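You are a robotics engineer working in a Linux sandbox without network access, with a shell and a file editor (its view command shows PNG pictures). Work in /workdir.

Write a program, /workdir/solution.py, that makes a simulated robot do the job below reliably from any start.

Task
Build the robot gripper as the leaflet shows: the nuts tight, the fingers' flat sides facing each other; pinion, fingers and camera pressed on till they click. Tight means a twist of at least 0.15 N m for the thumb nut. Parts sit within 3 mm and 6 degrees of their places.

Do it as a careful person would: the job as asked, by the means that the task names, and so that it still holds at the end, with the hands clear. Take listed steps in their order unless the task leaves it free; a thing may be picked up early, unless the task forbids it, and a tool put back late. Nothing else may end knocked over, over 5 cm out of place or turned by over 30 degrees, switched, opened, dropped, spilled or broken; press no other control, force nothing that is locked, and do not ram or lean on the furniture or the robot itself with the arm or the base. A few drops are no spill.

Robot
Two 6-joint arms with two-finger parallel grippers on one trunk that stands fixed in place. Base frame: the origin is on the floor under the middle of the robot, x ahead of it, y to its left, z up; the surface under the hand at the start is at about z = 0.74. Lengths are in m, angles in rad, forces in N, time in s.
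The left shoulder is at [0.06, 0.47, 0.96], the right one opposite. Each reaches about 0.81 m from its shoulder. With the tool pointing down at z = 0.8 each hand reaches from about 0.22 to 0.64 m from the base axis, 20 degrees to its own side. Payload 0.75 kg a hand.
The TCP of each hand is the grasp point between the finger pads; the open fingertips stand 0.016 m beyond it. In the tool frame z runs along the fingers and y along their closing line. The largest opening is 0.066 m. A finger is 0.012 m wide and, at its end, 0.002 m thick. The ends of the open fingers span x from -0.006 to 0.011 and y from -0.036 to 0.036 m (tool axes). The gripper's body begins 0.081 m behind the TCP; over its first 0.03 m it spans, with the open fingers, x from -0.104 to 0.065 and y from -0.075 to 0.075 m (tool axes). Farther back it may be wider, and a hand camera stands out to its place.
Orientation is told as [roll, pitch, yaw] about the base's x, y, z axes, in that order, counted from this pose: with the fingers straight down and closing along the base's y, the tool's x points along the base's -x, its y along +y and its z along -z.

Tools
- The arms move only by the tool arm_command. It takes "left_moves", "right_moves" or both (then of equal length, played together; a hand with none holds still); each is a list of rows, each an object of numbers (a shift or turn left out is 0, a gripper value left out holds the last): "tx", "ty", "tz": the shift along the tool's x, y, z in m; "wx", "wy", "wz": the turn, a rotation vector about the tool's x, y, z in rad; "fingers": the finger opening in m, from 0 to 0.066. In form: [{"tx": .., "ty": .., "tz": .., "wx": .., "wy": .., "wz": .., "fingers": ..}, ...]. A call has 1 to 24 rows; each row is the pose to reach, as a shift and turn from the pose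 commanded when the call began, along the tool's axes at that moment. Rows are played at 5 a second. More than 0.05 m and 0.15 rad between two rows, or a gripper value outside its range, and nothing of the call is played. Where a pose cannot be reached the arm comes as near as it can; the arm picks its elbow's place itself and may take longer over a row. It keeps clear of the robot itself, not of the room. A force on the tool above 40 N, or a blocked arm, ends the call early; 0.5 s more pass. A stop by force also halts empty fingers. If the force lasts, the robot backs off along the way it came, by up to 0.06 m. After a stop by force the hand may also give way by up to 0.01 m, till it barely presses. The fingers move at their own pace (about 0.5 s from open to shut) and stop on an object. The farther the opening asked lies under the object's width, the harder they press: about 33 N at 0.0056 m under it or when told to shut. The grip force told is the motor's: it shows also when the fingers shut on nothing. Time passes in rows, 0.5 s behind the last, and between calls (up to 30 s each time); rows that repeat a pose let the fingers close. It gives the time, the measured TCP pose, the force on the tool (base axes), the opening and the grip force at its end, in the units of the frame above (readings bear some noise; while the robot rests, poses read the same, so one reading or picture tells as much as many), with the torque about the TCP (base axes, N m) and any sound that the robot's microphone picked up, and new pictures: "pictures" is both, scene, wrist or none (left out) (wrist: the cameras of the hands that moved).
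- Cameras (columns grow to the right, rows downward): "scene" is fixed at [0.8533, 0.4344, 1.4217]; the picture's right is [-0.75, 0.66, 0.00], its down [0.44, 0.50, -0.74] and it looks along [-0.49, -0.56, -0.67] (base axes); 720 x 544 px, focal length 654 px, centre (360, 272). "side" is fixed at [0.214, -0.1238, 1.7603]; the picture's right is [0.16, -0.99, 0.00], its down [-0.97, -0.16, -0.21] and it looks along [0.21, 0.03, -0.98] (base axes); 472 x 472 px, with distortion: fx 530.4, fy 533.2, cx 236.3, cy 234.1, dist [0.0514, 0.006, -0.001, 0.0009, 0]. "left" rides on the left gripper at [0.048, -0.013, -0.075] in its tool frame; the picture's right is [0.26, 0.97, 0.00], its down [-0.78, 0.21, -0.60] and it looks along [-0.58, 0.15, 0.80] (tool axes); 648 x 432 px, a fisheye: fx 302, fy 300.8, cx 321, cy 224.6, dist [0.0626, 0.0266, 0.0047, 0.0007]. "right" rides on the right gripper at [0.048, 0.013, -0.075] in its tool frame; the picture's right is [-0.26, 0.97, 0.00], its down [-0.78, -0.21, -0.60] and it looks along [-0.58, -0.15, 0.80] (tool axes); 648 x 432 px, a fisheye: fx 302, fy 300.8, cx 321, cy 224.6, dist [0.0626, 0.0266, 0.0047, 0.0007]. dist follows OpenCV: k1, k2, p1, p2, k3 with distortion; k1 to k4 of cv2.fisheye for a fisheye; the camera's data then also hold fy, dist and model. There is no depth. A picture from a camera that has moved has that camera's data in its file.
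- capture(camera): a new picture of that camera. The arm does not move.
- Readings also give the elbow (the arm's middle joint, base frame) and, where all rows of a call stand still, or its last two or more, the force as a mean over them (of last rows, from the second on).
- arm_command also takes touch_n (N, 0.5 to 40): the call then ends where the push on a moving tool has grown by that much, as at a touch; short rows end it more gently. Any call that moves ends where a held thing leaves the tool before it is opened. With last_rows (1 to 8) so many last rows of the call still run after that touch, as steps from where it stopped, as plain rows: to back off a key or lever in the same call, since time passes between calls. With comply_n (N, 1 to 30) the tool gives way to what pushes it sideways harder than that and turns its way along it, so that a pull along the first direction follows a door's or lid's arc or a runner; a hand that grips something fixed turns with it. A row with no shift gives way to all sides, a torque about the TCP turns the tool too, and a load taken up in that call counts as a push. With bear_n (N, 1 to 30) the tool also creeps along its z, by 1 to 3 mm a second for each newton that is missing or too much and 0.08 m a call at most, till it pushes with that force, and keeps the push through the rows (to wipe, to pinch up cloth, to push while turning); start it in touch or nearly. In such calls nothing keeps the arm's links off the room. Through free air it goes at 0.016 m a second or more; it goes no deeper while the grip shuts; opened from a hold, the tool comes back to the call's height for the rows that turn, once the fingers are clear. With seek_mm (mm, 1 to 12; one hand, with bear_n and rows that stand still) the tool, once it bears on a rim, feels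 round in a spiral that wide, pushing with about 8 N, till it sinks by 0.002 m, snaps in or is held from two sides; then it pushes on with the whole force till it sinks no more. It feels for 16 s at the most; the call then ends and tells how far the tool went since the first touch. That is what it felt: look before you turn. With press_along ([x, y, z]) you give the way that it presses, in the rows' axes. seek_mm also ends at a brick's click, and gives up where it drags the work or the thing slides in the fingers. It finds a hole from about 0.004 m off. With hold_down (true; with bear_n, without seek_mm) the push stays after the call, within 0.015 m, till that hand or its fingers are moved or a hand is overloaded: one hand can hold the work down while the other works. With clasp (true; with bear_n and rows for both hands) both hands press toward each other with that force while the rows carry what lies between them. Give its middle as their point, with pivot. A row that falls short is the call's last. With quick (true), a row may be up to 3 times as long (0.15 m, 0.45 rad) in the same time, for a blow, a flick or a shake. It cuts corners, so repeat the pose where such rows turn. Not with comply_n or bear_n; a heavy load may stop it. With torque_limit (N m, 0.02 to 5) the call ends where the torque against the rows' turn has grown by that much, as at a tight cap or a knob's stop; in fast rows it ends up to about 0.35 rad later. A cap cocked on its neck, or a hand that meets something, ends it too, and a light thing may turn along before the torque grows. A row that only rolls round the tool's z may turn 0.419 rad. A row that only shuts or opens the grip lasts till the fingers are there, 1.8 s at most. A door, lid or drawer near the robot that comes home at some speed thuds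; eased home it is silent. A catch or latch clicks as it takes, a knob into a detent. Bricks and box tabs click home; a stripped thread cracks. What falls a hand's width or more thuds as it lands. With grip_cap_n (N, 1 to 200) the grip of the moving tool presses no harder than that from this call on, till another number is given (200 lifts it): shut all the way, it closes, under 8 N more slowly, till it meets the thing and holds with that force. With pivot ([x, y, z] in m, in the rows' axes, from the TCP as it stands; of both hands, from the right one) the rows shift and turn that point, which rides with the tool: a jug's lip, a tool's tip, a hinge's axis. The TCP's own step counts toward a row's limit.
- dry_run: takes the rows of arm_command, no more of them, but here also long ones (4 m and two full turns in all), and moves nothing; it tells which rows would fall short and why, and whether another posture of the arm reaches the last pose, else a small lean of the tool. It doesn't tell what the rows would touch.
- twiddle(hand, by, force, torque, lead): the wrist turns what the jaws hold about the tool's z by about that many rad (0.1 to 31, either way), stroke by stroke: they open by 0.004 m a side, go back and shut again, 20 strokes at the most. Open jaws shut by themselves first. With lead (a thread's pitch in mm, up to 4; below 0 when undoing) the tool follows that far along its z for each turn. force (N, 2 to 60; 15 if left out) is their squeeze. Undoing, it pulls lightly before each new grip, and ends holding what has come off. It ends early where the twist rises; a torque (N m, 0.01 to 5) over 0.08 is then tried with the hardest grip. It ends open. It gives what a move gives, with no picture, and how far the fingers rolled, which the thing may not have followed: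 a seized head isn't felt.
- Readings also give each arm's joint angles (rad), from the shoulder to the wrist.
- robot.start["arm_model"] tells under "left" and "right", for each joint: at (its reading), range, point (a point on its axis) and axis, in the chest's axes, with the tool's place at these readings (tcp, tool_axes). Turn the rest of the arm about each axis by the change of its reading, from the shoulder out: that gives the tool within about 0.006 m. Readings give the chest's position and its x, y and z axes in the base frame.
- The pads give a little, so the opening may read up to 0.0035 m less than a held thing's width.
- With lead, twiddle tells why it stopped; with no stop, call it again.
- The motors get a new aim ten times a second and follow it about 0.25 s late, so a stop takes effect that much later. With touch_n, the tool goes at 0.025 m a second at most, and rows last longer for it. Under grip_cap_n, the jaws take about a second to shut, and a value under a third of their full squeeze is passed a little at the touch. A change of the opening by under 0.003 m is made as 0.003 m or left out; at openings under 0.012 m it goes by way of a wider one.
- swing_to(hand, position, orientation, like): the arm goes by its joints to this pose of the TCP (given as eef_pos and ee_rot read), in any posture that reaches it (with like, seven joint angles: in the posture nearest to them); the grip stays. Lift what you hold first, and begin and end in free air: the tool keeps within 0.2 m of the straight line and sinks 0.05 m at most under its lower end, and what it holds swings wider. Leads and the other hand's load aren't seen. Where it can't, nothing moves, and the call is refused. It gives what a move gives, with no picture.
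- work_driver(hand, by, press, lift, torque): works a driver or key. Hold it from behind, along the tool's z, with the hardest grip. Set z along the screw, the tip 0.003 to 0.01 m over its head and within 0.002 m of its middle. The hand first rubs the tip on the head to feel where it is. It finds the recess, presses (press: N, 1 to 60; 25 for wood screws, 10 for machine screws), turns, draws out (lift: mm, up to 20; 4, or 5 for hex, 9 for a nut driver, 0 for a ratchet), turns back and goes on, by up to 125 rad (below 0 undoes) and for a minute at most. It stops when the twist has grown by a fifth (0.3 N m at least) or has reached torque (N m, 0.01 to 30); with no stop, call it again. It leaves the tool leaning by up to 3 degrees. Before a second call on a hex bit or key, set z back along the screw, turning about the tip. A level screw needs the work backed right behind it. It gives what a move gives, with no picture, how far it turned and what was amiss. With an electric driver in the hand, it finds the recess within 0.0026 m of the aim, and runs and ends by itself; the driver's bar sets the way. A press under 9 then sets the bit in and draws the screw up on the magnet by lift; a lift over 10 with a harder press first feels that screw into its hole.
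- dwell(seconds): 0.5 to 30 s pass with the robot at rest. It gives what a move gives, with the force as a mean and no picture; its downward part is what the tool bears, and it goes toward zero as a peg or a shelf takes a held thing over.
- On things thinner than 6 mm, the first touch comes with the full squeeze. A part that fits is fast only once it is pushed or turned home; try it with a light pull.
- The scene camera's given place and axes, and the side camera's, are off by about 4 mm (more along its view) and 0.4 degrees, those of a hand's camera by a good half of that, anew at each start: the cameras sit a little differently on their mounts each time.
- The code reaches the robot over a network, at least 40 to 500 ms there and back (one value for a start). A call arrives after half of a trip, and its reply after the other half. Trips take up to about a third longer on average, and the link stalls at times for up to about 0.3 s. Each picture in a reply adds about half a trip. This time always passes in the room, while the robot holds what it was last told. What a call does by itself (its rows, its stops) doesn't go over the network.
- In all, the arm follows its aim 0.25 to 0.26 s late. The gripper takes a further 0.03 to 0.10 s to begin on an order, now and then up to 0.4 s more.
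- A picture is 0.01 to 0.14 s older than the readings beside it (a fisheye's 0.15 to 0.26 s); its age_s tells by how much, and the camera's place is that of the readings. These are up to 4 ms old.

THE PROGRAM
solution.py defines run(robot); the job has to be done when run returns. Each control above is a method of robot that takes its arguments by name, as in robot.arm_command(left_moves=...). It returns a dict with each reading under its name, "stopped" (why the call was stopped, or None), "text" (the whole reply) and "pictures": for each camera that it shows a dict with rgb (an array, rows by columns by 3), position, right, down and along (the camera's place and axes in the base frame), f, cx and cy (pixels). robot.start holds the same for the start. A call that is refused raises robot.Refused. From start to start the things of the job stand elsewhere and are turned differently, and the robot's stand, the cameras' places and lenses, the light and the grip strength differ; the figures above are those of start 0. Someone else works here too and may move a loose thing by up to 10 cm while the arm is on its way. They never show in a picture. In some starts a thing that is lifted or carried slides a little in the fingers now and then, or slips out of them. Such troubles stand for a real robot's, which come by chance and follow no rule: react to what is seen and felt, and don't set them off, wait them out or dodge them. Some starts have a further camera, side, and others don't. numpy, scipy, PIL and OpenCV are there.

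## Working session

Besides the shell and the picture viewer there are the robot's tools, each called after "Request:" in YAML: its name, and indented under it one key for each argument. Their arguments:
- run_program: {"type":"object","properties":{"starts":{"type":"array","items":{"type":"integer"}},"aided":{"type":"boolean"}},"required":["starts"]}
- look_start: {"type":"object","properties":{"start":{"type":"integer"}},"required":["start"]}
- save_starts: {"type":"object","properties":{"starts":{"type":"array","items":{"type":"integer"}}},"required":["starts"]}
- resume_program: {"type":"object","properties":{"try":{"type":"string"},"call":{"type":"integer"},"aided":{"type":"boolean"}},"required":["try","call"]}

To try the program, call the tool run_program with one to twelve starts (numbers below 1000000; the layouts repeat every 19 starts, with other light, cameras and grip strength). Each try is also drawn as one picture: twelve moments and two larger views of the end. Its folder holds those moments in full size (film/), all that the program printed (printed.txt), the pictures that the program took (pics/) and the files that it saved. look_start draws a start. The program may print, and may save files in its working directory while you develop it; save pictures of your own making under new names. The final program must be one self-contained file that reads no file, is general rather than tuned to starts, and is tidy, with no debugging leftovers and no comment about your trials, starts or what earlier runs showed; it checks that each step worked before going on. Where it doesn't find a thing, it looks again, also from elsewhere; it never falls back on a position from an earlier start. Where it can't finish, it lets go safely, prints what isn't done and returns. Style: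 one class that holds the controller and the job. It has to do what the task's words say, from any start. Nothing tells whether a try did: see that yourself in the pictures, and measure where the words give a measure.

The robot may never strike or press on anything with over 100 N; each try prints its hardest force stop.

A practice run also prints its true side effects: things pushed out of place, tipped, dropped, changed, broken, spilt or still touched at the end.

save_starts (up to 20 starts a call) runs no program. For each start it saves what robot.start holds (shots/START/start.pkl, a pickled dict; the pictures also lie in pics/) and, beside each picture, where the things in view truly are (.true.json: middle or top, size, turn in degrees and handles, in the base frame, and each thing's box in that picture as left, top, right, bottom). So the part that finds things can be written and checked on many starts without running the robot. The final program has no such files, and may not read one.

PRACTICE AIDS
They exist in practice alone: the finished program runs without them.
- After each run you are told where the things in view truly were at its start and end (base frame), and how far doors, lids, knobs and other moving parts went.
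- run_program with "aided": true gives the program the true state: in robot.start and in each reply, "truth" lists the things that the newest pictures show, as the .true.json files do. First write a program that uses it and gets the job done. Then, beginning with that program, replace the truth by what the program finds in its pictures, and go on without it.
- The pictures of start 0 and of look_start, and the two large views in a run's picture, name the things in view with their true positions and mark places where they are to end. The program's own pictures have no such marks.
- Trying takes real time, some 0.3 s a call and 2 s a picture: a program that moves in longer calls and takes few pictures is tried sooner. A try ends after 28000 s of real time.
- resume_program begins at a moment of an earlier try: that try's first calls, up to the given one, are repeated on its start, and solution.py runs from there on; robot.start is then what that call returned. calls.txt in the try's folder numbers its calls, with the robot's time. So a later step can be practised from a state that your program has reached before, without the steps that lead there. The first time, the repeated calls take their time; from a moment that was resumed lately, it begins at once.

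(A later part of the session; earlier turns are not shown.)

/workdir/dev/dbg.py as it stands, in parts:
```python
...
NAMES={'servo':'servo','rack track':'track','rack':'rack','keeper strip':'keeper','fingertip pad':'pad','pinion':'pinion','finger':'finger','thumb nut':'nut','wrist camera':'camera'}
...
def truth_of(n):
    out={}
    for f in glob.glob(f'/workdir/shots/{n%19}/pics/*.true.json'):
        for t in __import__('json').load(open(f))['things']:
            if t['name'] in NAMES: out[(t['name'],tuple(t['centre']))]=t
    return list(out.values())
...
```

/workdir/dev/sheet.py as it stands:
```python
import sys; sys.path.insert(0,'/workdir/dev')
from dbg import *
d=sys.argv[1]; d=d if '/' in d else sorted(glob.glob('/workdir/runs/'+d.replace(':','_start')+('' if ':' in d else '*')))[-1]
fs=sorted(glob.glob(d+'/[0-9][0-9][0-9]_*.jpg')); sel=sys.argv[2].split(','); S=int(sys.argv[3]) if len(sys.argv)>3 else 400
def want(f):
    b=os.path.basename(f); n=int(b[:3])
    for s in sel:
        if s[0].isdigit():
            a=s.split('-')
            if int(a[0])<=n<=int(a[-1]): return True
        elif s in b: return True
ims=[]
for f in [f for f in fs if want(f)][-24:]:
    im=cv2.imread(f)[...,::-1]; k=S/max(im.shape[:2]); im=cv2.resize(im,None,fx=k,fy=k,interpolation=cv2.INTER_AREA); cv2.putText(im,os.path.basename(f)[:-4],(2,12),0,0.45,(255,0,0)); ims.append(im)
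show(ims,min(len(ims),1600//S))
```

```bash
cd /workdir; grep -h -B2 -A1 'left the tool' runs/03*/calls.log runs/02*/calls.log | cut -c1-200; grep -h ' hold sup' runs/033*/log.txt | awk '{print}' | python3 -c "
import sys,re
for l in sys.stdin:
    v=[float(x) for x in re.findall(r'\[([^\]]*)\] #',l)[0].split()]
    if max(map(abs,v[:3]))>1.8 or max(map(abs,v[3:]))>3: print(l.strip())
" | head -50
```

```text
442 1273.8 arm_command 
443 1275.1 arm_command 
444 1277.5 arm_command ['stopped in row 5 (left hand): the held thing left the tool; the commanded pose is now the measured one']
445 1278.8 swing_to 
--
204 536.6 arm_command 
205 538.5 arm_command 
206 541.0 arm_command ['stopped in row 5 (right hand): the held thing left the tool; the commanded pose is now the measured one']
207 542.0 swing_to 
[152 418]   hold sup 0.59 n 286 in 0.18 [  7.3  -0.3   0.6  -1.3 -20.    0.6] #127
[579 1624]   hold sup 0.35 n 210 in 0.88 [-1.   8.   1.2 12.6  1.8  1.6] #302
[580 1628]   hold sup 0.40 n 283 in 0.87 [ 0.5  2.4  0.3  2.1 -0.3 -0.2] #305
[589 1640]   hold sup 0.35 n 179 in 0.67 [ 0.6  5.6  3.4 16.8  0.4  0.9] #308
[658 1806]   hold sup 0.56 n 119 in 0.85 [ 0.4  1.   3.1 -3.4  0.3 -0.5] #380
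[74 243]   hold sup 0.34 n 140 in 0.70 [ -3.1  -5.2   2.8 -20.   10.4   0.3] #30
[75 249]   hold sup 0.46 n 132 in 0.86 [-0.2 -1.1 -0.4  9.1 -5.  -0.1] #31
[85 277]   hold sup 0.62 n 108 in 0.69 [-0.3  2.5 -0.1 -1.8  0.9  0. ] #35
[129 360]   hold sup 0.70 n 386 in 0.68 [-0.8  0.  -2.  -0.1  4.5  0.2] #84
[340 904]   hold sup 0.65 n 119 in 0.74 [-1.9  0.6  0.9 -0.7  0.8  0.1] #188
```

```bash
cd /workdir; sed -n '/\[334 /,/\[347 /p' runs/033_start15/log.txt | cut -c1-160; python dev/sheet.py 033:15 181,183,185,187 400
```

```text
[334 889]   hold sup 0.64 n 133 in 0.71 [ 0.2 -0.1  0.3 -0.1 -0.3 -0. ] #178
[334 889]   assembly sup 0.64 n 1244 [-0.  -0.9 -0.3 -0.3 -0.2 -0.2] #179
[334 889] TRY nut 1 [0.1 0.5] aim [0. 0.] z 4.8 [0.1 0.  0.3] enc 841.9 Fz 2.2 bias [ 0.1 -0.3  0.5] 
[335 892]   hold sup 0.66 n 134 in 0.66 [ 0.3 -0.3  0.5 -0.2 -1.1 -0. ] #180
[335 892]   assembly sup 0.62 n 1212 [ 0.2 -0.3 -0.3 -0.1 -0.1 -0. ] #181
[335 892] TRY nut 2 [ 1.  -0.3] aim [0. 0.] z -0.5 [ 0.1 -1.1 -0.2] enc 835.9 Fz 5.6 bias [-0.2 -0.2  0.5] 
[336 894]   hold sup 0.67 n 132 in 0.77 [-0.4  0.2 -0.1  0.3  1.1  0. ] #182
[336 894]   assembly sup 0.61 n 696 [ 0.6 -0.5 -0.7 -0.2  0.6 -0.2] #183
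[337 896]   hold sup 0.64 n 136 in 0.81 [ 0.1  0.1 -0.6 -0.9 -2.  -0. ] #184
[337 896]   assembly sup 0.47 n 776 [ 1.1 -1.6  1.9 -1.4  1.6  0.9] #185
[337 896] PULL [ 0.9 -0.3  7.3] [-3.7  1.9 12.3] rise 9.2 4
[339 901]   hold sup 0.63 n 134 in 0.72 [-0.  -0.1  0.5 -0.   0.9  0. ] #186
[339 901]   assembly sup 0.59 n 1220 [-0.4 -1.2  4.6 -1.6  0.3  1.3] #187
[339 901] TRY nut 3 [1.2 0.4] aim [-0.2  0. ] z -0.1 [ 1.6 -0.7 -1.6] enc 842.7 Fz 12.7 bias [-0.8 -0.4  0.5] 
[340 904]   hold sup 0.65 n 119 in 0.74 [-1.9  0.6  0.9 -0.7  0.8  0.1] #188
[340 904]   assembly sup 0.63 n 961 [ 1.8 -2.8  4.9 -2.9  0.4  0.9] #189
[341 906]   hold sup 0.70 n 116 in 0.82 [ 0.3 -0.2 -0.2  0.2 -0.3  0. ] #190
[341 906]   assembly sup 0.63 n 966 [ 2.6 -1.8  4.1 -3.2 -0.7  2. ] #191
[341 906] PULL [0.5 0.3 6.4] [ 0.8  0.1 14.3] rise 8.0 2
[343 910]   hold sup 0.64 n 118 in 0.77 [-0.1 -0.   0.6  0.1 -0.6 -0. ] #192
[343 910]   assembly sup 0.60 n 1169 [ 2.5 -2.1  2.3 -3.  -0.1  2.1] #193
[343 910] TRY nut 4 [-2.  -2.9] aim [-0.2  0. ] z -0.2 [ 2.8 -0.6 -2.2] enc 840.8 Fz 12.8 bias [-0.2  0.6  0.5] 
[344 912]   hold sup 0.65 n 117 in 0.82 [-0.1  0.1 -0.1  0.1 -0.2 -0. ] #194
[344 912]   assembly sup 0.62 n 1219 [ 2.6 -1.8  3.7 -3.3 -0.6  2.1] #195
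[344 912] PULL [-2.  -2.9  7.2] [-1.  -2.  10.8] rise 5.6 0
[346 916]   hold sup 0.64 n 118 in 0.74 [ 0.  -0.   0.1  0.2  0.3  0. ] #196
[346 916]   assembly sup 0.60 n 1186 [ 2.5 -1.6  2.2 -3.  -0.2  2.2] #197
[346 916] TRY nut 5 [-0.7 -3.5] aim [-0.2  0. ] z -0.3 [ 1.9  0.4 -1.5] enc 840.9 Fz 12.3 bias [-0.   1.8  0.5] 
[347 918]   hold sup 0.67 n 117 in 0.80 [-0.   0.1  0.   0.1  0.2  0. ] #198
```

View /workdir/tmp/a.png

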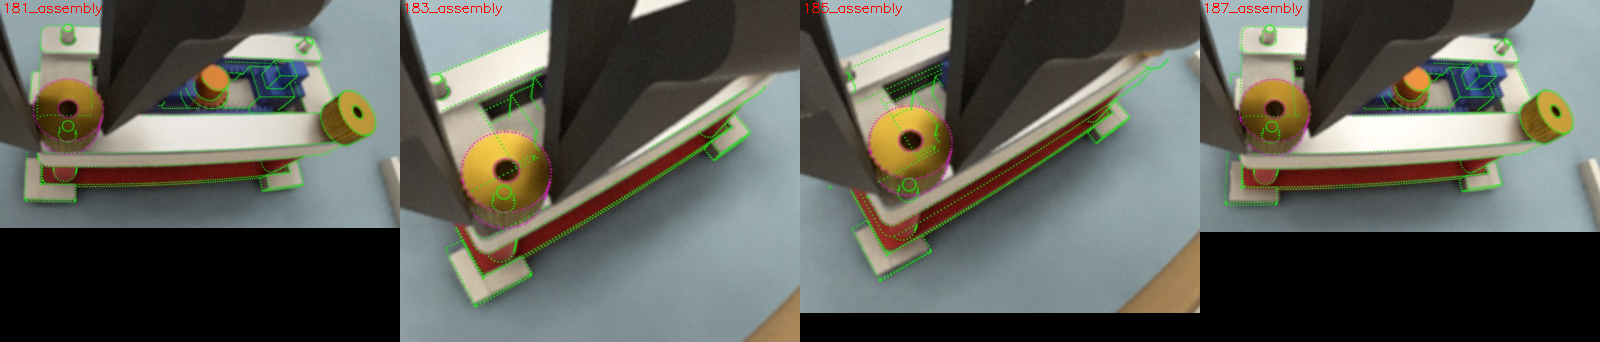

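```bash
cd /workdir; cat dev/t_plan.py; echo ------; cat dev/t_p2.py; echo -----; cat dev/t_close.py; ls runs/014_start1 | head -20; python - <<'E'
import sys; sys.path.insert(0,'/workdir/dev')
from dbg import *
print(truth_of(1)[0])
E
```

```text
import sys; sys.path.insert(0,'/workdir/dev')
from dbg import *
from multiprocessing import Pool
import io,contextlib
cv2.setNumThreads(1)
class T(Planner):
    def note(s,tag,*a):
        if tag=='plan': s.cost=a
def job(r):
    o=io.StringIO()
    with contextlib.redirect_stdout(o):
        n=int(r.split('start')[1]); c=T(FakeRobot(n)); c.base,S,C,Tr=pickle.load(open(r+'/data.pkl','rb'))
        f='/workdir/tmp/stock%d.pkl'%n
        if not os.path.exists(f):
            c.take_stock([unpack(d) for d in S]); pickle.dump([(p.kind.name,p.pose) for p in c.parts],open(f,'wb'))
        c.parts=[Rec(kind=c.kit[k],pose=M,step=None,shunned=[]) for k,M in pickle.load(open(f,'rb'))]
        print('start',n,end=': '); t=time.process_time()
        for st in steps_of_leaflet():
            part=next((p for p in c.parts if p.kind.name==st.name and not p.step),None)
            if part is None: continue
            print(st.name,end='[')
            for i in range(5):
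                try: P=c.plan(part,shift(UP*part.kind.drop)@c.base@st.place@part.kind.alike,st.depth+0.01)
                except Trouble as e: print('FAIL',end=''); part.pose=c.base@st.place; break
                tl=lambda M:np.degrees(np.arccos(-(M@P.grip)[2,2]))
                print('%s%d>%d'%(P.arm.name[0],tl(part.pose),tl(P.place)),end=' ' if not P.final else ' c%.1f'%c.cost[0]); part.pose=P.place
                if P.final: break
            part.step=st; print(']',end=' ')
        print('%.0fs'%(time.process_time()-t))
    return o.getvalue()
if __name__=='__main__':
    rs=[r for r in sorted(glob.glob('/workdir/runs/014_*')) if len(sys.argv)<2 or r.split('start')[1] in sys.argv]
    print(''.join(Pool(2).map(job,rs)))
------
import sys; sys.path.insert(0,'/workdir/dev')
from exp import *
class D(Dev):
    def note(s,*a): pass
for path in sys.argv[1:]:
    c=restore(Rec(start={},Refused=None),path,D); st=next(s for s in c.steps if not s.done); kind=c.kit[st.name]
    for part in [p for p in c.parts if p.kind is kind and not p.step]:
        print(c.rel(part),part.pose[2].round(2),[round(np.linalg.norm((part.pose[:3,3]-a.shoulder)[:2]),3) for a in c.arms])
        G=grips_of(kind); ch=np.flatnonzero(c.clear_of_floor(kind,part.pose,c.base[2,3]-MAT_THICKNESS)); C=c.posture_costs(kind,part.pose,ch,0.02)
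        ok=ch[np.isfinite(C.min(0))]; print(len(ch),len(ok),sum(c.fits(kind,part.pose,G.poses[g],G.widths[g],c.obstacles(part),0.004) for g in ok))
        print(np.unique([round(c.clearance(None,part.pose@G.poses[g],G.widths[g]+0.008,c.obstacles(part),False)*1e3,1) for g in ok]))
        t=time.time()
        try: P=c.plan(part,shift(UP*kind.drop)@c.base@st.place@kind.alike,st.depth+0.01); print('ok',P.final)
        except Trouble as e: print(e)
        print(time.time()-t)
-----
import sys; sys.path.insert(0,'/workdir/dev')
from dbg import *
from multiprocessing import Pool
cv2.setNumThreads(1)
kinds=sys.argv[1].split(',')
def job(r):
    n=int(r.split('start')[1]); c=Finder(FakeRobot(n)); c.base,S,C,T=pickle.load(open(r+'/data.pkl','rb')); out=[]
    for t,d,_ in C:
        k=c.kit[NAMES[t['name']]]
        if k.name not in kinds and kinds!=['all']: continue
        v=unpack(d); t0=time.process_time()
        H=c.identify(v,k,np.array(t['centre']),0.018,k.rests,c.known_things())
        out.append((n,t,d,[(h.pose,h.score,h.support) for h in H],time.process_time()-t0))
    return out
if __name__=='__main__':
    R=sum(Pool(2).map(job,sorted(glob.glob('/workdir/runs/014_*'))),[])
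    pickle.dump(R,open('/workdir/tmp/close.pkl','wb')); kit=make_kit()
    for name in kit:
        rows=[x for x in R if NAMES[x[1]['name']]==name]
        if not rows: continue
        k=kit[name]; good=[];bad=[];mar=[]
        for n,t,d,H,dt in rows:
            tl=lambda M:np.degrees(np.arccos(np.clip(M[2,2] if name not in('pad','keeper') else abs(M[2,2]),-1,1)))
            ok=abs(tl(H[0][0])-t['tilt'])<10
            if ok:
                good.append(H[0][1]); o=[h[1] for h in H if unlike(k,h[0],H[0][0])>0.5 and not(name=='pad' and unlike(k,h[0]@pose(rot_x(np.pi)),H[0][0])<0.5)]
                mar.append(H[0][1]-max(o+[0]))
            else: bad.append('%d:t%d->%d %.2f'%(n,t['tilt'],tl(H[0][0]),H[0][1]))
        print(name,len(rows),'%.2fs'%np.mean([x[4] for x in rows]),'score',np.percentile(good,[0,10,50]),'margin',np.percentile(mar,[0,10,50]),bad)
calls.txt
data.pkl
film
film.png
pics
printed.txt
solution.py
{'name': 'servo', 'centre': [0.569, 0.023, 0.776], 'size': [0.045, 0.024, 0.052], 'yaw': -12.0, 'tilt': 0, 'foot_top_z': [0.75, 0.801], 'box': [191, 223, 213, 257]}
```

```bash
cd /workdir; python - <<'E'
import sys; sys.path.insert(0,'/workdir/dev')
from dbg import *
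for n in range(19):
    T=truth_of(n); f=[t for t in T if t['name']=='finger']
    f1=max(f,key=lambda t:t['centre'][1]); 
    print(n,len(T),end=' ')
    sh=[np.array([0.06,-0.47]),np.array([0.06,0.47])]
    for t in T:
        d=min(np.linalg.norm(np.array(t['centre'][:2])-s) for s in sh)
        if t['tilt']>13 or t['foot_top_z'][0]<0.748 or d>0.66: print('%s(t%d z%d d%d)'%(NAMES[t['name']],t['tilt'],t['foot_top_z'][0]*1e3,d*1e3),end=' ')
    print()
E
python dev/t_p2.py runs/033_start10/ck_done9.pkl runs/033_start13/ck_done9.pkl
```

```text
0 16 servo(t0 z750 d679) rack(t11 z747 d411) rack(t11 z747 d302) 
1 16 servo(t0 z750 d677) rack(t11 z747 d389) rack(t11 z747 d287) pinion(t102 z735 d314) nut(t0 z740 d419) 
2 16 rack(t11 z747 d365) rack(t11 z747 d528) pad(t90 z740 d544) 
3 16 rack(t11 z747 d342) rack(t11 z747 d437) nut(t51 z734 d588) 
4 16 track(t7 z740 d330) rack(t11 z747 d511) rack(t11 z747 d470) 
5 16 rack(t11 z747 d509) rack(t11 z747 d421) camera(t0 z740 d677) 
6 16 rack(t11 z747 d395) rack(t11 z747 d507) keeper(t0 z762 d676) 
7 16 rack(t44 z737 d359) rack(t34 z730 d499) 
8 16 rack(t11 z747 d476) rack(t11 z747 d461) pad(t90 z740 d544) camera(t90 z740 d439) 
9 16 rack(t11 z747 d485) rack(t11 z747 d430) 
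10 16 rack(t11 z747 d435) rack(t11 z747 d378) nut(t0 z750 d721) 
11 16 rack(t11 z747 d527) rack(t11 z747 d370) pinion(t102 z735 d498) nut(t90 z736 d502) 
12 16 rack(t11 z747 d652) rack(t11 z747 d445) pinion(t102 z735 d652) nut(t180 z740 d575) 
13 16 rack(t11 z747 d384) rack(t11 z747 d426) nut(t180 z740 d647) 
14 16 rack(t11 z747 d505) rack(t90 z740 d512) 
15 16 rack(t11 z747 d531) rack(t11 z747 d472) 
16 16 rack(t11 z747 d471) rack(t42 z728 d535) nut(t43 z735 d334) 
17 16 rack(t11 z747 d402) rack(t11 z747 d333) pad(t90 z740 d697) nut(t90 z736 d498) 
18 16 rack(t11 z747 d557) rack(t23 z737 d273) pinion(t102 z735 d649) 
[105. -38.   8.] [-0.02  0.    1.    0.75] [np.float64(0.739), np.float64(0.724)]
360 25 0
[-24.4 -22.6 -22.5 -22.  -21.3 -21.1 -19.4 -19.  -18.9 -17.5 -17.4 -17.  -16.8 -16.4 -14.8 -14.4 -12.   -6.1  -4.4]
no grip takes the nut to its place
3.2903707027435303
[142. -21.  -2.] [ 0.   -0.   -1.    0.76] [np.float64(0.646), np.float64(0.801)]
24 0 0
[]
no grip takes the nut to its place
5.083542585372925
```

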